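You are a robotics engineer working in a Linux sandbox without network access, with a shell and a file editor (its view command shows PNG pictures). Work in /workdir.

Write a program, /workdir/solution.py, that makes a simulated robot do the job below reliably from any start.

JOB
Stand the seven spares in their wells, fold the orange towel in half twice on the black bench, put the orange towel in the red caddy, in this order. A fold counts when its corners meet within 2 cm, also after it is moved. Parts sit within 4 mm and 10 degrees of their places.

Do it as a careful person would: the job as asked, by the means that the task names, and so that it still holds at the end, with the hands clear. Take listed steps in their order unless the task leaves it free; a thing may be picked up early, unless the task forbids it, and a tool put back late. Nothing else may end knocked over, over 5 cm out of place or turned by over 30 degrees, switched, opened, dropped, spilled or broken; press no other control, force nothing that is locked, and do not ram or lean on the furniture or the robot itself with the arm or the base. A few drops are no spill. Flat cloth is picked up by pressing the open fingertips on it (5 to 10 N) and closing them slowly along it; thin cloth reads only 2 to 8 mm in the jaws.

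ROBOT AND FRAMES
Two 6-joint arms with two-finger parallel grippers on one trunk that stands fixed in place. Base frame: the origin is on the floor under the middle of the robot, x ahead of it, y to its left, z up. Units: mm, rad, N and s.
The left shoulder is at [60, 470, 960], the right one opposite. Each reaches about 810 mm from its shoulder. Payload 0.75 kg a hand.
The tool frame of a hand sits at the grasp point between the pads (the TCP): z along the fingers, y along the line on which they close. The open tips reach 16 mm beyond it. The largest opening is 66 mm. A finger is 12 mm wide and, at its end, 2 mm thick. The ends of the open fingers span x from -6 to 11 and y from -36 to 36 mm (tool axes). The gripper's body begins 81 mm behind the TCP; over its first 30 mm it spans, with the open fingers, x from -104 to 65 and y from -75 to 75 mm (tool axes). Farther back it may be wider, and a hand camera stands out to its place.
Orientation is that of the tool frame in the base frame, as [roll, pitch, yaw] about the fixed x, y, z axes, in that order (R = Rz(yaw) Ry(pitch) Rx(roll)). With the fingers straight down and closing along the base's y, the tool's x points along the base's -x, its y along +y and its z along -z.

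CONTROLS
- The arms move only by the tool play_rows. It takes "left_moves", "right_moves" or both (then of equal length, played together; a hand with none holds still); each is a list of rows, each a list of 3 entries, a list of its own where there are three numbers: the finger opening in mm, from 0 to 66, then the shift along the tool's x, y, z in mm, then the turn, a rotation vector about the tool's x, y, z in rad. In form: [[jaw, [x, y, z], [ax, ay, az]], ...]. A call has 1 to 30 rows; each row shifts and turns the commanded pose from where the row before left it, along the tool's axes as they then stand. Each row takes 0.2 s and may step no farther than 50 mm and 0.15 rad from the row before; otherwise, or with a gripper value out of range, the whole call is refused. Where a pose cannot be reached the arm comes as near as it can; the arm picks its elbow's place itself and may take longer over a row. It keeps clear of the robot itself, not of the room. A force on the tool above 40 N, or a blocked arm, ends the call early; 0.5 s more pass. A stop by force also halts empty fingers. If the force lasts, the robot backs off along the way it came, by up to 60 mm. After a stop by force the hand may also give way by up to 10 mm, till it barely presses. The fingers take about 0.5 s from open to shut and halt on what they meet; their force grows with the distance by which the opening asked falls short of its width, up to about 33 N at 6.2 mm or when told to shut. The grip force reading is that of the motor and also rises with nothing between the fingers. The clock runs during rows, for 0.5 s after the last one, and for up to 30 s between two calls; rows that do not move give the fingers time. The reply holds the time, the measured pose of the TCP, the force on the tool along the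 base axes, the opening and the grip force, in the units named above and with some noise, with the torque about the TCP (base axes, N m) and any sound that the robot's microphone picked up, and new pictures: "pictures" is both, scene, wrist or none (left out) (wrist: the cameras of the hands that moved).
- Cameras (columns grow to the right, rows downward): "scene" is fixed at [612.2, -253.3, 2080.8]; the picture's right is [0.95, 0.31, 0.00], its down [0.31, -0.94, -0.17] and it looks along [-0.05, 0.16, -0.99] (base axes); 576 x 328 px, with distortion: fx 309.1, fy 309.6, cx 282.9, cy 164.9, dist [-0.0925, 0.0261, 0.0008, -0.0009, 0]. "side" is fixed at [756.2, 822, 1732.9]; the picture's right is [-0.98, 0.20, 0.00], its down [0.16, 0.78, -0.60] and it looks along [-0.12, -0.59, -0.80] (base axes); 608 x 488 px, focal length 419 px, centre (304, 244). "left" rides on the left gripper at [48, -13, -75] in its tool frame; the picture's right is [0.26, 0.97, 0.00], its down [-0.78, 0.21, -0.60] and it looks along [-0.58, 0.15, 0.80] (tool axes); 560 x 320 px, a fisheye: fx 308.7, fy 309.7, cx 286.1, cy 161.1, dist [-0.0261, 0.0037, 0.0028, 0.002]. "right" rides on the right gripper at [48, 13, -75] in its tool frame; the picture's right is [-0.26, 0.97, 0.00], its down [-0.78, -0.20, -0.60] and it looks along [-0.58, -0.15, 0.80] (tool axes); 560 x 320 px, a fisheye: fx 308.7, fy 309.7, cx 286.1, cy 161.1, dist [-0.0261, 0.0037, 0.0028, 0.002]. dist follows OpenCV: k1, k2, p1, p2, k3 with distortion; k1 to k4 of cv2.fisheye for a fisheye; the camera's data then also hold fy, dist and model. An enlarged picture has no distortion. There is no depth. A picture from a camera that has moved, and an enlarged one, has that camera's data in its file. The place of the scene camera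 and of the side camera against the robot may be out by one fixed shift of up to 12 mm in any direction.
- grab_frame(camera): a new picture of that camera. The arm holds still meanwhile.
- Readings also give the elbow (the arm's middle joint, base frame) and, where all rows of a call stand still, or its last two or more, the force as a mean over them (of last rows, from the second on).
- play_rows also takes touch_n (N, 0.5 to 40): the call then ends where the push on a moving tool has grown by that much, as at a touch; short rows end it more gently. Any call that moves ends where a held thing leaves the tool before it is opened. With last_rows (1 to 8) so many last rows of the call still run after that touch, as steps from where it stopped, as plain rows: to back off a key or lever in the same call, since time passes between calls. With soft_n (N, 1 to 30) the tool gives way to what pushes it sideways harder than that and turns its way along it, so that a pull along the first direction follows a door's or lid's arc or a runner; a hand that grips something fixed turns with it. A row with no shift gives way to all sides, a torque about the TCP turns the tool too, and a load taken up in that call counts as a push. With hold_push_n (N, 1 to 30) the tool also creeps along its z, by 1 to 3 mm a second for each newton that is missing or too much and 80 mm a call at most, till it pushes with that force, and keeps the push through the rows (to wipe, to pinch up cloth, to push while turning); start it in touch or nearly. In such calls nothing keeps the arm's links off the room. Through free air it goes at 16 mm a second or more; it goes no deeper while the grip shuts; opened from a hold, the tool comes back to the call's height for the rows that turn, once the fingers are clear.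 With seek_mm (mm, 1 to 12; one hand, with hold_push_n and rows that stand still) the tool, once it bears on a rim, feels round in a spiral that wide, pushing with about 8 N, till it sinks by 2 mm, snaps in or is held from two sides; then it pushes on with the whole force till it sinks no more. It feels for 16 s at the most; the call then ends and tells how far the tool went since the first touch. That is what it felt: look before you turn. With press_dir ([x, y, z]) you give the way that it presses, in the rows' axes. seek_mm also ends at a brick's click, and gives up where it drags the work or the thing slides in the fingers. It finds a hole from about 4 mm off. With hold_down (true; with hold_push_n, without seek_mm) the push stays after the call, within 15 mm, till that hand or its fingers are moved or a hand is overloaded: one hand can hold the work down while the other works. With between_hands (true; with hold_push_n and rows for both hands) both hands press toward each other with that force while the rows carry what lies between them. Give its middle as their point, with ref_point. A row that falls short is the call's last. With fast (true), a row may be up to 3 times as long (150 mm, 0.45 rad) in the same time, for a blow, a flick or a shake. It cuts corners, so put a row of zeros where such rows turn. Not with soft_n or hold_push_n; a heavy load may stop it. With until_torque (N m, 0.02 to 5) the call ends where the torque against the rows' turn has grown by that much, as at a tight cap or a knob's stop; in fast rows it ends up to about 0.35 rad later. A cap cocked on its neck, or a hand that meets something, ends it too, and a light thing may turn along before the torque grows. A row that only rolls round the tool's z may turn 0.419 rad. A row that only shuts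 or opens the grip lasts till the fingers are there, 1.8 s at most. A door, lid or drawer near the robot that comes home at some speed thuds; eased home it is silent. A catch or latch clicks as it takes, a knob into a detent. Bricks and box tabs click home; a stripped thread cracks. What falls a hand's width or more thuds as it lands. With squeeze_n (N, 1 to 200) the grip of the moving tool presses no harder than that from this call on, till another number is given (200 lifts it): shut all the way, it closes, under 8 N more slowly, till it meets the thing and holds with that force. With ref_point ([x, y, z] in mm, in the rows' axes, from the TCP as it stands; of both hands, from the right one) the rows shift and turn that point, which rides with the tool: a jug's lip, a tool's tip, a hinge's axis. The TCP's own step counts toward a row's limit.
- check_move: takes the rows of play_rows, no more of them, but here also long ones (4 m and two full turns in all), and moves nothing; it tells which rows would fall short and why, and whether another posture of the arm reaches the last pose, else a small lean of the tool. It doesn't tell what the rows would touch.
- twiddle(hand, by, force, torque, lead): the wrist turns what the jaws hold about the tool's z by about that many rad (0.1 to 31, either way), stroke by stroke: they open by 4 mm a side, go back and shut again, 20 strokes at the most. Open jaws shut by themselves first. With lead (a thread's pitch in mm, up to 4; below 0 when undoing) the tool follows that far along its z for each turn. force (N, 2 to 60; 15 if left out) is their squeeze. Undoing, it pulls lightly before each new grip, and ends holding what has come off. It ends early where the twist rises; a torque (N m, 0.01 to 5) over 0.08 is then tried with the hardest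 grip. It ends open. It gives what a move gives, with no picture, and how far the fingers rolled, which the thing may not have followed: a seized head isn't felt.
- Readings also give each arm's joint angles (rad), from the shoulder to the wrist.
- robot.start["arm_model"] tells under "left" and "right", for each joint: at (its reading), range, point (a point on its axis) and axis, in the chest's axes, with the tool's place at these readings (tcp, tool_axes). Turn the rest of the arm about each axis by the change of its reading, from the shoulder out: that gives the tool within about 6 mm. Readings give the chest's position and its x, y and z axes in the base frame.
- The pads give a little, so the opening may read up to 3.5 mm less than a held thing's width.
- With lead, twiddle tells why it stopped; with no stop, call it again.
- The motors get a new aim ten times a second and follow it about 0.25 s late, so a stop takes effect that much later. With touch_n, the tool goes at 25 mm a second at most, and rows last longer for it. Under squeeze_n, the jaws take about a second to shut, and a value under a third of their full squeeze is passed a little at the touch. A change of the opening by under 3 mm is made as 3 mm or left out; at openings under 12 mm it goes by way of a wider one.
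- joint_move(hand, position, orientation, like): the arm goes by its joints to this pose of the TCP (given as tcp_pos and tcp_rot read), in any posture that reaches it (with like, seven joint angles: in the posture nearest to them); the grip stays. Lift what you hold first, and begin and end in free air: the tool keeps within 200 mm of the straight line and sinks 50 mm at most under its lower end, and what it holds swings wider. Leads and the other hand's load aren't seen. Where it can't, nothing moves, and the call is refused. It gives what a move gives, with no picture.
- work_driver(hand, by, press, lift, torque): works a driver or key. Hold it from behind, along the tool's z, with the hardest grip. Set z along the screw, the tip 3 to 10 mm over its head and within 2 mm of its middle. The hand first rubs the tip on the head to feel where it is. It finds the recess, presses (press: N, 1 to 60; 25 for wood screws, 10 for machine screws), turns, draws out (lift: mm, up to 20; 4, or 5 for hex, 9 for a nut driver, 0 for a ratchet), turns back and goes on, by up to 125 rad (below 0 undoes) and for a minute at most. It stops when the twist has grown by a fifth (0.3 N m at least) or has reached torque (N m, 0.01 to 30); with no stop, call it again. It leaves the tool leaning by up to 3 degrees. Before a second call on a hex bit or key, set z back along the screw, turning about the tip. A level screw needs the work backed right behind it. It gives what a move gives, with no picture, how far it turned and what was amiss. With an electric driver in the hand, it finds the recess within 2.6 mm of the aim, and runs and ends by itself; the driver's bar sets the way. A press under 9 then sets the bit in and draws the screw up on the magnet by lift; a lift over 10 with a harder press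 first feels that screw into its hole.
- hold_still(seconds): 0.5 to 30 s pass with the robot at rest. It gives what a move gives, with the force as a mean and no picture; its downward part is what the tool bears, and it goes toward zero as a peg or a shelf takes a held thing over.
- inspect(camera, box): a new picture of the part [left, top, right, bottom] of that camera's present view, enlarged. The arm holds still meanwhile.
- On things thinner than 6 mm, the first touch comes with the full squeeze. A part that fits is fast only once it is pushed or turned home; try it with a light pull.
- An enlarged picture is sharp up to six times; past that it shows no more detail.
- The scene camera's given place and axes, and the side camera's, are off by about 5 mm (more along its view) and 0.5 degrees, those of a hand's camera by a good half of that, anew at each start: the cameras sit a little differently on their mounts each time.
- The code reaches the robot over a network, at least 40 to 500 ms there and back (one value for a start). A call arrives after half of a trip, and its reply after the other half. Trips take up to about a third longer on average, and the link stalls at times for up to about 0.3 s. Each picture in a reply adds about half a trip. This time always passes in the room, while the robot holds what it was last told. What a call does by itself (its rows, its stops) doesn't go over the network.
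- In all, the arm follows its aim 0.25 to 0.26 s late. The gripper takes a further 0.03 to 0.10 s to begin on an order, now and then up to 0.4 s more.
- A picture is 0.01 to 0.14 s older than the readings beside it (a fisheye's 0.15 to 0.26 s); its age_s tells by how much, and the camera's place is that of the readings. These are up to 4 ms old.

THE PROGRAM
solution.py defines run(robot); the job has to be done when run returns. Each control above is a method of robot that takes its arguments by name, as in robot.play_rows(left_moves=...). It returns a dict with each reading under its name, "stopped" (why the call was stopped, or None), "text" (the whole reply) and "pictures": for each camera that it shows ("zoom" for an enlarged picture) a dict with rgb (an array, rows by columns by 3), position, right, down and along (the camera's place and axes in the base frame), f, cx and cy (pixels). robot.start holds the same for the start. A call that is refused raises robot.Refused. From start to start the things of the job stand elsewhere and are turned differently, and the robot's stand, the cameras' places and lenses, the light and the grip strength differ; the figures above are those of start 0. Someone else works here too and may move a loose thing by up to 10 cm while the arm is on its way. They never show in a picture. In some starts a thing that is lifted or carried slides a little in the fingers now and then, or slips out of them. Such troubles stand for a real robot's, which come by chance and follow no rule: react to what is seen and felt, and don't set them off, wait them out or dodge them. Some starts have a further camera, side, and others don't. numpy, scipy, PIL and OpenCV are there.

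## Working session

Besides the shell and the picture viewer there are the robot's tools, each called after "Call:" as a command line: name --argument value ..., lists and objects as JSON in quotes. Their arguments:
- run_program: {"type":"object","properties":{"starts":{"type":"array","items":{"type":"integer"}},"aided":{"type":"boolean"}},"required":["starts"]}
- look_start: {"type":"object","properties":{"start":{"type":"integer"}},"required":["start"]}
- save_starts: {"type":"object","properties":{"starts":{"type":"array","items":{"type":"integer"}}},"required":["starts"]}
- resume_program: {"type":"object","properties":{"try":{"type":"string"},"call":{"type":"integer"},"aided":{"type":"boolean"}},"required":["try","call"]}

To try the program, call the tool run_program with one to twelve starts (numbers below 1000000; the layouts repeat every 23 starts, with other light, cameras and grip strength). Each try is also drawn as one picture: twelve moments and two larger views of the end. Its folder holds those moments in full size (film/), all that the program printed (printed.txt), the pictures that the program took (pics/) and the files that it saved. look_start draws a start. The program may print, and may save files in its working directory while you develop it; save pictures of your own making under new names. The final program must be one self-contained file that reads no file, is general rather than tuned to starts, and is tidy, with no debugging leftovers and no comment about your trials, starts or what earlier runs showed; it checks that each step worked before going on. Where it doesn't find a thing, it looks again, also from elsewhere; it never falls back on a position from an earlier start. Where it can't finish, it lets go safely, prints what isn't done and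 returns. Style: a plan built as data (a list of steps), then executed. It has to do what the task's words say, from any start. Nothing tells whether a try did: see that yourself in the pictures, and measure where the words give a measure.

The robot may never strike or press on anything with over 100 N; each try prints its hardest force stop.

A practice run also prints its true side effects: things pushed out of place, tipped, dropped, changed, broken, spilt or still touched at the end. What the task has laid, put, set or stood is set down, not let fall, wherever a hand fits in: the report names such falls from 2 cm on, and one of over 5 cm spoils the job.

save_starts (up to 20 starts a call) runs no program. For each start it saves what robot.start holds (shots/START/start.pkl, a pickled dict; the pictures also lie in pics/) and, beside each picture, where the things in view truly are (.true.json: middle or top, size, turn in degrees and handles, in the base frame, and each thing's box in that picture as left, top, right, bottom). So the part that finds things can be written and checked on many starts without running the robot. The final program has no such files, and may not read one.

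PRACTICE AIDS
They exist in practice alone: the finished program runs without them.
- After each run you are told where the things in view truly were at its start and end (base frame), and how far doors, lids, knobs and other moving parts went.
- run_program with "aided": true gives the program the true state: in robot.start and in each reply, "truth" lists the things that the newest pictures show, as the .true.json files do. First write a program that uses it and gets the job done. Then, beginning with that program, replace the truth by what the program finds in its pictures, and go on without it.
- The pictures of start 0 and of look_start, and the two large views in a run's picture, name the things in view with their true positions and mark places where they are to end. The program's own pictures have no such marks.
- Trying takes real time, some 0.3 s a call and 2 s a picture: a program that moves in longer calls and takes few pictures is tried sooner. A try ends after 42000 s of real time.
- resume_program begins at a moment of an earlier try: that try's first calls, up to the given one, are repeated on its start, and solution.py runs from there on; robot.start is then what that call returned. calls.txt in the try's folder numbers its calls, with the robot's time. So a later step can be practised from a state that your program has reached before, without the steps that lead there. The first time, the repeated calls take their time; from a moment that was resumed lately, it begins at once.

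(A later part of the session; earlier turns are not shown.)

```bash
cd /workdir && cmp solution.py dev/final_v3.py && echo same && wc -l solution.py src/*.py && python3 dev/lint.py solution.py full | tail -5
```

```text
same
  2676 solution.py
    19 src/00_head.py
   169 src/10_geometry.py
   147 src/20_edges.py
   103 src/30_caddy.py
   148 src/35_spares.py
   156 src/37_spotting.py
   174 src/38_cloth.py
    43 src/40_fingers.py
    62 src/50_kinematics.py
   127 src/60_survey.py
   312 src/70_rig.py
   151 src/80_scene.py
   167 src/82_stock.py
   146 src/84_hops.py
   324 src/86_handling.py
   195 src/88_cloth_handling.py
   220 src/90_towel.py
    62 src/95_plan.py
  5401 total
unused local flanks eye
long lines []
```

```bash
cd /workdir && sed -n 1,420p solution.py
```

```text
"""Stands seven spares in their wells, folds the towel in half twice and puts it in the caddy.

The steps are listed in PLAN, at the end of this file. Units are mm, rad and N, in the robot's base frame.
"""
import collections
import contextlib
import copy
import functools
import itertools
import math
import re

import cv2
import numpy as np
from scipy import ndimage
from scipy.linalg import block_diag
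from scipy.optimize import linear_sum_assignment
from scipy.spatial.transform import Rotation

# ---------------------------------------------------------------- geometry

UP = np.array([0.0, 0.0, 1.0])


def turn(vector):
    """Rotation matrix of a rotation vector."""
    return cv2.Rodrigues(np.asarray(vector, float))[0]


def turn_of(matrix):
    """Rotation vector of a rotation matrix."""
    return Rotation.from_matrix(matrix).as_rotvec()


def about_z(angle):
    c, s = math.cos(angle), math.sin(angle)
    return np.array([[c, -s, 0.0], [s, c, 0.0], [0.0, 0.0, 1.0]])


def unit(v):
    v = np.asarray(v, float)
    return v / (np.linalg.norm(v, axis=-1, keepdims=True) + 1e-12)


def length(v):
    return float(np.linalg.norm(v))


def wrap(angle, period=2 * math.pi):
    return (angle + period / 2) % period - period / 2


def heading(v):
    return math.atan2(v[1], v[0])


def level(angle):
    """Horizontal unit vector with this heading."""
    return np.array([math.cos(angle), math.sin(angle), 0.0])


def at_height(point, z):
    return np.array([point[0], point[1], z], float)


class Pose:
    """A rigid transform: position p in mm and rotation matrix R."""

    def __init__(self, p=(0, 0, 0), R=None):
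        self.p = np.array(p, float)
        self.R = np.eye(3) if R is None else np.array(R, float)

    def __mul__(self, other):
        return Pose(self.R @ other.p + self.p, self.R @ other.R)

    def __call__(self, points):
        return np.asarray(points, float) @ self.R.T + self.p

    def inverse(self):
        return Pose(-self.R.T @ self.p, self.R.T)

    def shifted(self, by):
        return Pose(self.p + by, self.R)

    def nudged(self, six):
        """Shifted by six[:3] and turned about its own origin by six[3:], in the outer axes."""
        return Pose(self.p + six[:3], turn(six[3:]) @ self.R)

    def minus(self, other):
        """The nudge that takes the other pose to this one."""
        return np.concatenate([self.p - other.p, turn_of(self.R @ other.R.T)])

    def toward(self, other, part):
        return self.nudged(other.minus(self) * part)


class View:
    """A picture with its lens and the pose of its camera."""

    def __init__(self, picture):
        self.rgb = np.ascontiguousarray(picture["rgb"])
        axes = np.column_stack([picture["right"], picture["down"], picture["along"]])
        self.pose = Pose(picture["position"], Rotation.from_matrix(axes).as_matrix())
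        self.focal = np.array([picture["f"], picture.get("fy", picture["f"])], float)
        self.centre = np.array([picture["cx"], picture["cy"]], float) - 0.5
        self.model = picture.get("model")
        self.dist = np.array(picture.get("dist", np.zeros(5)), float)
        self.size = np.array(self.rgb.shape[1::-1])
        self.known = {}

    def lens(self, local):
        """Pixels of points given in the camera's axes."""
        x, y, z = np.moveaxis(np.asarray(local, float), -1, 0)
        k = self.dist
        if self.model == "fisheye":
            r = np.hypot(x, y) + 1e-9
            angle = np.arctan2(r, z)
            a2 = np.minimum(angle, 1.6) ** 2
            scale = angle * (1 + a2 * (k[0] + a2 * (k[1] + a2 * (k[2] + a2 * k[3])))) / r
            u, v = x * scale, y * scale
        else:
            z = np.maximum(z, 1e-3)
            u, v = x / z, y / z
            if self.model:
                r2 = np.minimum(u * u + v * v, 4.0)
                scale = 1 + r2 * (k[0] + r2 * (k[1] + r2 * k[4]))
                u, v = (u * scale + 2 * k[2] * u * v + k[3] * (r2 + 2 * u * u),
                        v * scale + k[2] * (r2 + 2 * v * v) + 2 * k[3] * u * v)
        return np.stack([u, v], -1) * self.focal + self.centre

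    def pixels(self, points):
        return self.lens((np.asarray(points, float) - self.pose.p) @ self.pose.R)

    def rays(self, pixels):
        flat = ((np.asarray(pixels, float) - self.centre) / self.focal).reshape(-1, 1, 2)
        if self.model == "fisheye":
            flat = cv2.fisheye.undistortPoints(flat, np.eye(3), self.dist[:4])
        elif self.model:
            flat = cv2.undistortPoints(flat, np.eye(3), self.dist)
        local = np.column_stack([flat.reshape(-1, 2), np.ones(len(flat))])
        return unit(local @ self.pose.R.T).reshape(np.shape(pixels)[:-1] + (3,))

    def on_plane(self, pixels, z):
        """Where the rays through these pixels meet the level plane at height z."""
        rays = self.rays(pixels)
        return self.pose.p + rays * ((z - self.pose.p[2]) / rays[..., 2:])

    def holds(self, pixels, margin=0):
        return np.all((pixels >= margin) & (pixels <= self.size - 1 - margin), axis=-1)


def per_view(function):
    """Keeps with a picture what the function makes of it."""
    @functools.wraps(function)
    def remembered(view, *arguments):
        key = (function.__name__, *arguments)
        if key not in view.known:
            view.known[key] = function(view, *arguments)
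        return view.known[key]
    return remembered


def stitched(views):
    """One picture out of several enlarged ones from a camera that stands still."""
    whole = copy.copy(views[0])
    whole.focal = np.mean([view.focal for view in views], axis=0)
    corners = np.array([(corner - view.centre) / view.focal for view in views for corner in (0, view.size - 1)])
    whole.centre = -corners.min(axis=0) * whole.focal
    whole.size = np.ceil(np.ptp(corners, axis=0) * whole.focal).astype(int)
    total = np.zeros((*whole.size[::-1], 4), np.float32)
    for view in views:
        scale = whole.focal / view.focal
        weight = np.outer(*[np.minimum(np.arange(n), np.arange(n)[::-1]) for n in view.size[::-1]]) ** 2.0
        layer = np.dstack([view.rgb * weight[..., None], weight]).astype(np.float32)
        total += cv2.warpAffine(layer, np.column_stack([np.diag(scale), whole.centre - scale * view.centre]),
                                tuple(whole.size.tolist()))
    covered = total[..., 3:] > 0
    whole.rgb = np.where(covered, total[..., :3] / np.maximum(total[..., 3:], 1e-9), 0).round().astype(np.uint8)
    whole.hidden = cv2.dilate((~covered).astype(np.uint8), np.ones((13, 13)))
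    return whole


def sample(image, pixels):
    """Bilinear samples of an image at a 2-D array of pixels."""
    pixels = np.asarray(pixels, np.float32)
    return cv2.remap(image, pixels[..., 0], pixels[..., 1], cv2.INTER_LINEAR, borderMode=cv2.BORDER_REPLICATE)


# ---------------------------------------------------------------- fitting outlines to pictures

GAMMA = 1.8


@per_view
def tones(view):
    """The picture as lightness and two colour contrasts, in nearly linear light."""
    r, g, b = np.moveaxis((((np.arange(256, dtype=np.float32) + 12) / 255) ** GAMMA)[view.rgb], -1, 0)
    return cv2.GaussianBlur(np.dstack([(r + g + b) / 3, 0.8 * (r - g), 0.4 * (r + g) - 0.8 * b]), (0, 0), 0.7)


def step_power(step, light):
    """How clearly a step in the tones stands out from the grain, from 0 to 1."""
    grey = 255 * light ** (1 / GAMMA)
    power = np.maximum(step * grey / (GAMMA * light) - 0.8, 0) * 100 / (grey + 30)
    return power / (power + 4.0)


def redness(rgb):
    """How much of each pixel is the caddy's red, from 0 to 1."""
    r, g, b = np.moveaxis(cv2.GaussianBlur(rgb, (0, 0), 0.8).astype(np.float32), -1, 0)
    return np.clip(((r - np.maximum(g, b) - 0.8 * np.maximum(g - b, 0)) / (r + 25) - 0.08) / 0.15, 0, 1)


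def in_sight(view, pixels, margin=3):
    """Which pixels lie in the picture and aren't hidden by the fingers."""
    ok = view.holds(pixels, margin)
    hidden = getattr(view, "hidden", None)
    if hidden is not None:
        at = np.clip(np.round(pixels), 0, view.size - 1).astype(int)
        ok &= hidden[at[..., 1], at[..., 0]] == 0
    return ok


def line_edge(a, b, step):
    a, b = np.asarray(a, float), np.asarray(b, float)
    n = max(1, int(round(length(b - a) / step)))
    return a + np.outer((np.arange(n) + 0.5) / n, b - a), np.tile(unit(b - a), (n, 1))


def ring_edge(centre, radius, step):
    a = np.linspace(0, 2 * math.pi, max(8, int(2 * math.pi * radius / step)), endpoint=False)
    return (centre + radius * np.column_stack([np.cos(a), np.sin(a), 0 * a]),
            np.column_stack([-np.sin(a), np.cos(a), 0 * a]))


def joined(edges):
    return tuple(np.concatenate(column) for column in zip(*edges))


class EdgeProbe:
    """The steps in a picture found across a model's projected edges."""

    CHOICES = 4

    def __init__(self, view, points, tangents, reach):
        pixels = view.pixels(points)
        along = unit(view.pixels(points + 0.2 * tangents) - pixels)
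        self.seen = in_sight(view, pixels)
        self.origin, self.normal = pixels, np.column_stack([-along[:, 1], along[:, 0]])
        offsets = np.arange(-reach - 1.5, reach + 1.6, 0.5)
        grid = pixels[:, None] + self.normal[:, None] * offsets[:, None]
        strips = [sample(tones(view), grid + along[:, None] * s) for s in (-1.5, 0.0, 1.5)]
        profile = sum(strips) / 3
        across = np.linalg.norm(profile[:, 2:] - profile[:, :-2], axis=-1)
        aslant = np.linalg.norm(strips[2] - strips[0], axis=-1)[:, 1:-1] / 3
        before, here, after = across[:, :-2], across[:, 1:-1], across[:, 2:]
        peak = (here >= before) & (here > after) & in_sight(view, grid[:, 2:-2])
        power = peak * step_power(here - 1.2 * aslant[:, 1:-1], profile[:, 2:-2, 0])
        best = np.argsort(-power, axis=1)[:, :self.CHOICES]
        fine = offsets[2:-2] + 0.25 * (after - before) / np.maximum(2 * here - before - after, 1e-6)
        self.offset = np.clip(np.take_along_axis(fine, best, 1), -reach - 1, reach + 1)
        self.power = np.take_along_axis(power, best, 1) * self.seen[:, None]

    def gaps(self, pixels):
        return np.sum((pixels - self.origin) * self.normal, axis=1)

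    def pull(self, pixels, blur):
        """For each point, the offset that the steps near it ask for, and how firmly."""
        weight = self.power * np.exp(-0.5 * ((self.offset - self.gaps(pixels)[:, None]) / blur) ** 2)
        best = np.argmax(weight, axis=1)[:, None]
        return np.take_along_axis(self.offset, best, 1)[:, 0], np.take_along_axis(weight, best, 1)[:, 0]


class Fit:
    """The pose that lays a model's edges on the steps in a picture.

    edges(eye) gives the model's points and tangents as seen from a place in the model's axes.
    freedom holds, column by column, one standard deviation of each nudge that the anchor may take.
    """

    PROBE = np.array([0.01, 0.01, 0.01, 1e-4, 1e-4, 1e-4])

    def __init__(self, view, edges, anchor, freedom, reaches=(8, 4, 2.5), guess=None):
        x = np.linalg.lstsq(freedom, (guess or anchor).minus(anchor), rcond=None)[0]
        for reach in reaches:
            pose = anchor.nudged(freedom @ x)
            points, tangents = edges(pose.inverse()(view.pose.p))
            probe = EdgeProbe(view, pose(points), tangents @ pose.R.T, reach)
            for blur in (reach * 0.6, reach * 0.4, reach * 0.3):
                pose = anchor.nudged(freedom @ x)
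                pixels = view.pixels(pose(points))
                goal, weight = probe.pull(pixels, blur)
                gap = probe.gaps(pixels)
                slope = np.column_stack([probe.gaps(view.pixels(pose.nudged(step)(points))) - gap
                                         for step in np.diag(self.PROBE)]) / self.PROBE
                firm = slope.T * weight / (2 * blur) ** 2
                self.firmness, self.push = firm @ slope, firm @ (goal - gap)
                normal = np.eye(len(x)) + freedom.T @ self.firmness @ freedom
                step = np.linalg.solve(normal, freedom.T @ self.push - x)
                x = x + step
        self.view, self.pose = view, anchor.nudged(freedom @ x)
        self.push = self.push - self.firmness @ freedom @ step
        self.share = float(probe.seen.mean())
        self.score = float(weight.sum() / max(probe.seen.sum(), 20))
        self.spread = freedom @ np.linalg.inv(normal) @ freedom.T
        self.strain = length(x)


def loose(x=0.0, y=0.0, z=0.0, tilt=0.0, spin=0.0):
    """Freedom for a Fit: standard deviations in mm and rad along the base axes."""
    sigma = np.array([x, y, z, tilt, tilt, spin])
    return np.diag(sigma)[:, sigma > 0]


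def best_nudge(view, image, points, weights, anchor, freedom, credit, rounds=10, count=800):
    """Random search for the pose at which the weighted samples of an image at a model's points sum highest.

    Points out of sight are given this much credit.
    """
    random = np.random.default_rng(0)
    arms, size = points @ anchor.R.T, freedom.shape[1]
    mean, root = np.zeros(size), 1.3 * np.eye(size)
    for _ in range(rounds):
        x = mean + random.standard_normal((count, size)) @ root.T
        x[0] = mean
        six = x @ freedom.T
        moved = anchor.p + six[:, None, :3] + arms @ Rotation.from_rotvec(six[:, 3:]).as_matrix().transpose(0, 2, 1)
        pixels = view.pixels(moved)
        values = np.where(in_sight(view, pixels), sample(image, pixels), credit * np.sign(weights))
        score = values @ weights - 0.002 * np.sum(x * x, axis=1)
        elite = x[np.argsort(-score)[:count // 12]]
        mean, root = elite.mean(axis=0), np.linalg.cholesky(1.3 * np.cov(elite.T) + 1e-6 * np.eye(size))
    return anchor.nudged(freedom @ mean)


# ---------------------------------------------------------------- the caddy
# Its axes: origin on the bench under its middle, x along the row of wells toward the widest, y toward that row.

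CADDY_HALF = np.array([170.0, 150.0])
CADDY_FLOOR, RACK_TOP, CADDY_RIM, RIM_RADIUS = 4.0, 25.0, 30.0, 1.25
RACK_EDGE, WELL_ROW, WELL_DEPTH = 75.0, 110.5, RACK_TOP - CADDY_FLOOR
WELLS = {  # place along the row, then the half width or the half sides
    "lamp carton": (-141.0, (12.0, 12.0)),
    "sealant stick": (-97.0, (14.0,)),
    "anode rod": (-54.0, (12.0,)),
    "drain valve": (-9.0, (15.0,)),
    "thermostat carton": (38.0, (14.0, 23.0)),
    "descaler bottle": (85.0, (18.0,)),
    "grease pot": (138.0, (22.0,)),
}
CORNER_SIGNS = np.array([[1, 1], [-1, 1], [-1, -1], [1, -1]], float)


def well_mouth(name):
    return np.array([WELLS[name][0], WELL_ROW, RACK_TOP])


def well_edges(name, step=3.5):
    mouth, half = well_mouth(name), WELLS[name][1]
    if len(half) == 1:
        return ring_edge(mouth, half[0], step)
    corners = mouth + np.column_stack([CORNER_SIGNS * half, np.zeros(4)])
    return joined([line_edge(corners[i - 1], corners[i], step) for i in range(4)])


def caddy_edges(eye):
    """The wells' mouths, the rack's edge and the outline of the rim."""
    edges = [well_edges(name) for name in WELLS]
    edges.append(line_edge([-158, RACK_EDGE, RACK_TOP], [158, RACK_EDGE, RACK_TOP], 8))
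    corners = np.column_stack([CORNER_SIGNS * (CADDY_HALF - RIM_RADIUS), np.full(4, CADDY_RIM - RIM_RADIUS)])
    for i in range(4):
        a, b = corners[i - 1], corners[i]
        points, tangents = line_edge(a + 14 * unit(b - a), b - 14 * unit(b - a), 8)
        outward = np.cross(tangents[0], UP)
        aside = unit(np.cross(tangents, eye - points)) * RIM_RADIUS
        if (eye - a) @ outward < 0:
            edges.append((points + aside, tangents))
        by_rack = points[:, 1] > RACK_EDGE + 6
        edges.append(((points - aside)[by_rack], tangents[by_rack]))
    return joined(edges)


def caddy_patches(eye):
    """Points on both sides of the borders of the caddy's red, with weights: positive on the red."""
    patches = []

    def add(a, b, weight):
        points = line_edge(a, b, 16)[0]
        patches.append((points, np.full(len(points), weight)))

    for gap in (4, 14):
        for i in range(4):
            a, b = CORNER_SIGNS[i - 1], CORNER_SIGNS[i]
            outward = (a + b) / 2
            near = (eye[:2] - a * CADDY_HALF) @ outward > 0
            add(*[at_height(c * CADDY_HALF + gap * outward, 0 if near else CADDY_RIM) for c in (a, b)], -1.0)
            if outward[1] <= 0:
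                ends = [np.minimum(c * (CADDY_HALF - gap), [np.inf, RACK_EDGE - 30]) for c in (a, b)]
                add(*[at_height(end, CADDY_RIM) for end in ends], 1.0)
        for y, z, weight in ((RACK_EDGE + gap, RACK_TOP, -1.0),
                             (RACK_EDGE - gap, CADDY_FLOOR if eye[1] < RACK_EDGE else RACK_TOP, 1.0)):
            add([-160, y, z], [160, y, z], weight)
    points, weights = joined(patches)
    return points, weights / len(weights)


def fit_caddy(view, anchor, freedom):
    """The best fit of the caddy within this freedom; the row of wells repeats, so shifts along it are tried."""
    best = Fit(view, caddy_edges, anchor, freedom, (8, 4, 2.5, 2))
    for credit in (0.35, 0.0):
        if best.score < 0.6 or (credit and length(freedom[:3]) > 12):
            patches = caddy_patches(anchor.inverse()(view.pose.p))
            rough = best_nudge(view, redness(view.rgb) * 2 - 1, *patches, anchor, freedom, credit)
            for shifts in ((0, -7, 7, -14, 14), (0, -46, 46)):
                fits = [Fit(view, caddy_edges, anchor, freedom, (12, 8, 5, 3, 2), rough * Pose([x, 0, 0])) for x in shifts]
                best = max(best, *fits, key=lambda fit: fit.score)
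                rough = best.pose
    return best
```

```bash
cd /workdir && cat src/50_kinematics.py src/70_rig.py
```

```text
# ---------------------------------------------------------------- arm kinematics

class Linkage:
    """The geometry of one arm: waist, shoulder, elbow and a three-axis wrist."""

    def __init__(self, model, chest):
        joints = [i for i, (low, high) in enumerate(model["range"]) if high > low]
        undo, points, axes = Pose(chest), [], []
        for i in joints:
            point, axis = np.array(model["point"][i]), unit(model["axis"][i])
            points.append(undo(point))
            axes.append(np.round(undo.R @ axis))
            back = turn(-axis * model["at"][i])
            undo = undo * Pose(point - back @ point, back)
        self.points = np.array(points)
        self.signs, self.axes = np.sum(axes, axis=1), np.abs(axes)
        self.limits = np.sort(np.array(model["range"])[joints] * self.signs[:, None])
        self.tcp = undo(model["tcp"])
        self.shoulder = self.points[1]
        self.upper = self.points[2] - self.points[1]
        self.fore = length(self.points[4] - self.points[2])
        self.hand = length(self.tcp - self.points[4])
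        self.span = length(self.upper) + self.fore

    def chain(self, q):
        """The tool's pose, and each joint's place and axis, at these joint angles."""
        pose, points, axes = Pose(), [], []
        for point, axis, angle in zip(self.points, self.axes, q):
            points.append(pose(point))
            axes.append(pose.R @ axis)
            R = turn(axis * angle)
            pose = pose * Pose(point - R @ point, R)
        return pose * Pose(self.tcp), np.array(points), np.array(axes)

    def forward(self, q):
        return self.chain(q)[0]

    def jacobian(self, q, point=None):
        pose, points, axes = self.chain(q)
        return np.vstack([np.cross(axes, (pose.p if point is None else point) - points).T, axes.T])

    def inverse(self, pose):
        """Joint angles for a tool pose, with the elbow up and the wrist bent downward."""
        wrist = pose.p - self.hand * pose.R[:, 2] - self.shoulder
        upper, slant = length(self.upper), math.atan2(self.upper[0], self.upper[2])
        far = float(np.clip(length(wrist), 60.0, self.span - 2))
        bend = math.acos((far ** 2 - upper ** 2 - self.fore ** 2) / (2 * upper * self.fore))
        lift = math.atan2(self.fore * math.sin(bend), upper + self.fore * math.cos(bend))
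        waist, elbow = heading(wrist), bend + slant
        shoulder = math.atan2(length(wrist[:2]), wrist[2]) - lift - slant
        W = (about_z(waist) @ turn([0, shoulder + elbow, 0])).T @ pose.R
        return np.array([waist, shoulder, elbow, math.atan2(W[1, 2], W[0, 2]),
                         math.acos(np.clip(W[2, 2], -1, 1)), math.atan2(W[2, 1], -W[2, 0])])

    def ease(self, pose):
        """How far the pose is from the limits of the arm, in rad; negative where it can't be held well."""
        q = self.inverse(pose)
        stretch = (self.span - 8 - length(pose.p - self.hand * pose.R[:, 2] - self.shoulder)) / 100
        return float(min(np.min(q - self.limits[:, 0]) - 0.12, np.min(self.limits[:, 1] - q) - 0.12,
                         q[4] - 0.2, 1.9 - abs(q[3]), stretch))


# ---------------------------------------------------------------- moving and looking

HANDS = ("left", "right")
OPEN = 66.0
FINGERS_DOWN = np.diag([-1.0, 1.0, -1.0])


class Unfinished(Exception):
    """A step can't be completed."""


class Mishap(Exception):
    """A move went otherwise than planned; the step may be tried again after a new look."""


def hand_axes(facing, lean=(0.0, 0.0, 0.0)):
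    """Fingers down with the camera looking along the heading facing, then leaned so that the tips swing along lean."""
    return turn(np.cross(lean, UP)) @ about_z(facing) @ FINGERS_DOWN


class Arm:
    """One arm's state. Poses are true ones, save aim, which is the pose last commanded."""

    def __init__(self, name, link, survey):
        self.name, self.link, self.survey = name, link, survey
        self.jaw, self.aim, self.trim = OPEN, None, np.zeros(6)
        self.least_width = None  # the opening under which what it holds is lost
        self.sag = np.array([0.011, 0.055, 0.009])
        self.doubt = np.diag([0, 0, 0, 0, 0, 0, 0.003, 0.015, 0.002]) ** 2

    def read(self, reply):
        self.read_pose = Pose(reply[self.name + "_tcp_pos"],
                              Rotation.from_euler("xyz", reply[self.name + "_tcp_rot"]).as_matrix())
        self.q = self.link.inverse(self.read_pose)
        self.width = reply[self.name + "_width"]
        self.force = np.array(reply.get(self.name + "_mean force", reply[self.name + "_contact_force"]))

    @property
    def offsets(self):
        return self.survey["joints", self.name]

    @property
    def pose(self):
        return self.link.forward(self.q + self.offsets).shifted(self.survey["base", self.name])

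    def joints_for(self, pose):
        """What the joints read when the tool truly stands at this pose."""
        return self.link.inverse(pose.shifted(-self.survey["base", self.name])) - self.offsets

    def loads(self, q):
        """How far each of the sag's terms lets the joints hang below their command."""
        loads = np.zeros((6, 3))
        loads[1, :2] = 1.0, length((self.link.chain(q)[1][4] - self.link.shoulder)[:2]) / 1000 - 0.4
        loads[2, 2] = math.sin(q[1] + q[2])
        return loads

    def stiction(self, q):
        """By how much each joint trails its command, in rad; the shoulder's friction grows with its load."""
        return np.array([4, max(11 + 30 * self.loads(q)[1, 1], 6), 5, 1.5, 1.5, 3.5]) / 1000

    def droop(self, q):
        return self.loads(q) @ self.sag

    def command(self, pose):
        q = self.joints_for(pose)
        return q - self.droop(q)

    @property
    def goal(self):
        """The true pose that the present command asks for."""
        q = self.link.inverse(self.aim) - self.trim
        return self.link.forward(q + self.droop(q) + self.offsets).shifted(self.survey["base", self.name])

    def row(self, q, jaw):
        """The row that takes the command to these joint angles and this opening; None keeps either as it is."""
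        step = np.zeros(6) if q is None else (self.aim.inverse() * self.link.forward(q)).minus(Pose())
        step /= max(1, length(step[:3]) / 49, length(step[3:]) / 0.145)
        self.aim = self.aim * Pose().nudged(step)
        if jaw is not None:
            self.jaw, self.least_width = float(np.clip(jaw, 0, OPEN)), None
        return [self.jaw, np.round(step[:3], 4).tolist(), np.round(step[3:], 6).tolist()]

    def forget_aim(self):
        """Guesses the command from the readings, after the robot has changed it by itself."""
        self.aim, self.trim = self.link.forward(self.q - self.droop(self.q)), np.zeros(6)
        self.doubt = block_diag(np.diag([12, 12, 12, 0.025, 0.025, 0.025]) ** 2, self.doubt[6:, 6:])

    def forget_depth(self, way):
        """Guesses from the readings how far the robot has moved the command along this way in order to press."""
        self.aim = self.aim.shifted(way * ((self.pose.p - self.goal.p) @ way))
        self.doubt[:3, :3] += np.outer(way, way) * 8 ** 2 + np.eye(3)

    def learn_aim(self):
        """With the hand at rest in free air, corrects the command and the sag by the readings."""
        q = self.link.inverse(self.aim) - self.trim
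        jacobian = self.link.jacobian(q)
        slope = np.column_stack([np.eye(6), jacobian @ self.loads(q)])
        noise = jacobian * (0.004 + 0.5 * (self.stiction(q) - np.abs(self.trim)))
        gain = self.doubt @ slope.T @ np.linalg.inv(slope @ self.doubt @ slope.T + noise @ noise.T)
        step = gain @ jacobian @ (self.q - q - self.droop(q))
        self.aim, self.sag = self.aim.nudged(step[:6]), self.sag + step[6:]
        self.doubt = self.doubt - gain @ slope @ self.doubt

    def bearing_down(self, force):
        """The options under which the hand keeps pushing straight down."""
        return {"hold_push_n": force, "press_dir": (-self.aim.R[2]).tolist()}

    def ease(self, *poses):
        return min(self.link.ease(pose) for pose in poses)

    def radius(self, points):
        return np.linalg.norm((np.asarray(points) - self.link.shoulder)[..., :2], axis=-1)

    def outward(self, point):
        return unit(at_height(np.asarray(point) - self.link.shoulder, 0))

    def polar(self, pose):
        """A pose as bearing, radius and height round the waist, with the hand's lean and spin against that bearing."""
        away = pose.p - self.link.shoulder
        R = about_z(-heading(away)) @ pose.R
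        axis = np.cross(-UP, R[:, 2])
        swing = unit(axis) * math.atan2(length(axis), -R[2, 2])
        return np.array([heading(away), length(away[:2]), pose.p[2], swing[0], swing[1],
                         heading(-(turn(-swing) @ R)[:, 0])])

    def from_polar(self, polar):
        bearing, radius, z, swing_x, swing_y, spin = polar
        return Pose(at_height(self.link.shoulder + radius * level(bearing), z),
                    about_z(bearing) @ turn([swing_x, swing_y, 0]) @ about_z(spin) @ FINGERS_DOWN)

    def line_to(self, *stops):
        poses = [self.goal, *stops]

        def path(s):
            leg = min(int(s * len(stops)), len(stops) - 1)
            return poses[leg].toward(poses[leg + 1], s * len(stops) - leg)
        return path

    def swing_to(self, *stops):
        polars = np.array([self.polar(pose) for pose in (self.goal, *stops)])
        return lambda s: self.from_polar([np.interp(s * len(stops), range(len(polars)), part) for part in polars.T])

    def raised(self, pose, by):
        """The pose lifted, and drawn in as far as the arm's reach asks."""
        pose = pose.shifted(UP * by)
        wrist = pose.p - self.link.hand * pose.R[:, 2] - self.link.shoulder
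        excess = length(wrist[:2]) - math.sqrt((self.link.span - 10) ** 2 - wrist[2] ** 2)
        return pose.shifted(-max(excess, 0) * unit(at_height(wrist, 0)))

    def rest_pose(self):
        """Folded over the robot's own stand, out of the overhead camera's way."""
        return self.from_polar([-math.copysign(1.45, self.link.shoulder[1]), 230, self.link.shoulder[2] + 70, 0, 0, 0])


class Rig:
    """The robot's controls, in calibrated terms."""

    def __init__(self, robot):
        self.robot, start = robot, robot.start
        links = {hand: Linkage(start["arm_model"][hand], start["chest position"]) for hand in HANDS}
        self.survey = Survey(links)
        self.arms = [Arm(hand, links[hand], self.survey) for hand in HANDS]
        self.lenses = {name: View(picture) for name, picture in start["pictures"].items()}
        self.read(start)
        for arm in self.arms:
            arm.forget_aim()
            arm.mount = arm.read_pose.inverse() * self.lenses[arm.name].pose

    def read(self, reply):
        self.reply = reply
        for arm in self.arms:
            arm.read(reply)

    def play(self, commands, jaws=None, **options):
        """Plays lists of joint commands, one list per arm, with a list of openings for all."""
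        first, count = 0, len(next(iter(commands.values())))
        jaws = [None] * count if jaws is None else jaws
        while first < count:
            part = slice(first, first + 30)
            moves = {arm.name + "_moves": list(map(arm.row, joints[part], jaws[part])) for arm, joints in commands.items()}
            self.read(self.robot.play_rows(**moves, **options))
            stopped = self.reply["stopped"]
            if "hold_push_n" not in options and any(length(arm.goal.p - arm.pose.p) > 50 for arm in commands):
                stopped = stopped or "the arm did not follow"
            if stopped:
                note("STOPPED", stopped[:90], [arm.width for arm in commands])
            for arm in commands:
                if stopped or "out of reach" in self.reply["text"]:
                    arm.forget_aim()
                elif "hold_push_n" in options:
                    arm.forget_depth(arm.aim.R @ options.get("press_dir", UP))
            for arm in commands:
                if arm.least_width and arm.width < arm.least_width:
                    arm.least_width = None
                    raise Mishap(f"the {arm.name} hand lost its hold")
            if stopped and "held thing" not in stopped:
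                raise Mishap(stopped)
            first += int(re.search(r"row (\d+)", stopped + " row 30")[1]) if stopped else 30

    def follow(self, paths, speed=200.0, rest=1, touching=False, **options):
        """Moves arms together along paths, each a function from 0..1 to true poses, easing in and out."""
        marks = np.linspace(0, 1, 41)
        cost = np.full(40, 1e-6)
        for path in paths.values():
            poses = [path(s) for s in marks]
            steps = np.array([b.minus(a) for a, b in zip(poses, poses[1:])])
            cost = np.maximum.reduce([cost, np.linalg.norm(steps[:, :3], axis=1) / (0.2 * speed),
                                      np.linalg.norm(steps[:, 3:], axis=1) / min(0.125, speed / 1000)])
        total = np.append(0, np.cumsum(cost))
        count = int(math.ceil(total[-1])) + 2
        pace = np.minimum(1, np.minimum(np.arange(count) + 1, count - np.arange(count)) / 3)
        stations = np.interp(np.cumsum(pace) / pace.sum() * total[-1], total, marks)
        commands = {}
        for arm, path in paths.items():
            before, commands[arm] = arm.command(path(0)), []
            for s in stations:
                q = arm.command(path(s))
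                slack = arm.stiction(q)
                arm.trim, before = np.clip(arm.trim + 300 * slack * (q - before), -slack, slack), q
                commands[arm].append(q + arm.trim)
            commands[arm] += commands[arm][-1:] * rest
        self.play(commands, **options)
        if not touching:
            for arm in paths:
                arm.learn_aim()

    def line(self, arm, pose, speed=120.0, **options):
        self.follow({arm: arm.line_to(pose)}, speed, **options)

    def lines(self, routes, speed=90.0, **options):
        self.follow({arm: arm.line_to(*poses) for arm, poses in routes.items()}, speed, **options)

    def swing(self, arm, pose, speed=210.0, **options):
        self.follow({arm: arm.swing_to(pose)}, speed, **options)

    def settle(self, goals, within=1.5, tries=4):
        """Corrects the commands till each arm stands at its goal."""
        for _ in range(tries):
            errors = {arm: goal.minus(arm.pose) for arm, goal in goals.items()}
            paths = {arm: arm.line_to(arm.goal.nudged(0.8 * error)) for arm, error in errors.items()
                     if length(error * [1, 1, 0.5, 40, 40, 40]) > within}
            if not paths:
                return
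            self.follow(paths, 60.0)

    def grip(self, arms, jaw, rows=3, **options):
        self.play({arm: [None] * rows for arm in arms}, [jaw] * rows, **options)

    def press(self, arm, force, rows):
        """Lets the hand creep straight down till it pushes with this force."""
        self.play({arm: [None] * rows}, **arm.bearing_down(force))

    def park(self, *arms):
        """Draws arms up and in, then round to their rest."""
        paths = {}
        for arm in arms:
            rest = arm.rest_pose()
            if length(arm.pose.p - rest.p) > 40:
                paths[arm] = arm.swing_to(arm.from_polar([arm.polar(arm.goal)[0], *arm.polar(rest)[1:]]), rest)
        if paths:
            self.follow(paths, 210.0, rest=0)

    def calibrated(self, view, arm):
        """Gives a picture its camera's true pose and, for a hand's camera, the fingers' shade."""
        view.source = (arm.name, arm.q, arm.mount) if arm else ("scene", None, self.lenses["scene"].pose)
        self.survey.refresh(view)
        if arm:
            view.hidden = finger_shade(view, arm.pose.inverse() * view.pose, arm.width, 2.5)
        return view

    def look(self, arm=None):
        """A new picture from an arm's camera, or from the overhead one."""
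        name = arm.name if arm else "scene"
        reply = self.robot.grab_frame(camera=name)
        return self.with_pose(View(reply["pictures"][name]), arm)

    def with_pose(self, view, arm):
        if arm:
            arm.q = arm.link.inverse(view.pose * arm.mount.inverse())
        return self.calibrated(view, arm)

    def enlarged(self, middle, half, arm=None):
        name = arm.name if arm else "scene"
        size = self.lenses[name].size
        middle = np.clip(middle, 0, size)
        box = np.concatenate([np.maximum(middle - half, 0), np.minimum(middle + half, size)])
        reply = self.robot.inspect(camera=name, box=[int(round(v)) for v in box])
        return self.with_pose(View(reply["pictures"]["zoom"]), arm)

    def lens(self, arm=None):
        """A camera's whole view from where it now stands, to reckon with; its picture is an old one."""
        return self.calibrated(copy.copy(self.lenses[arm.name if arm else "scene"]), arm)

    def zoom(self, points, arm=None, margin=15.0):
        """An enlarged picture that takes in these points."""
        wide = self.lens(arm)
        pixels = wide.pixels(np.atleast_2d(points))
        pad = margin * wide.focal[0] / length(np.mean(np.atleast_2d(points), axis=0) - wide.pose.p)
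        half = np.maximum(np.ptp(pixels, axis=0) / 2 + pad, wide.size / 12)
        return self.enlarged((pixels.min(axis=0) + pixels.max(axis=0)) / 2, half, arm)

    def overview(self, points):
        """A sharp overhead picture of these points, stitched from enlarged tiles."""
        wide = self.lens()
        pixels = np.clip(wide.pixels(points), 0, wide.size)
        half, rim = wide.size / [12, 8.6], 5
        counts = np.ceil((np.ptp(pixels, axis=0) + 1) / (2 * (half - rim)))
        low = (pixels.min(axis=0) + pixels.max(axis=0)) / 2 - counts * (half - rim)
        tiles = np.unique((pixels - low) // (2 * (half - rim)), axis=0)
        return stitched([self.enlarged(low + (2 * tile + 1) * (half - rim), half) for tile in tiles])
```

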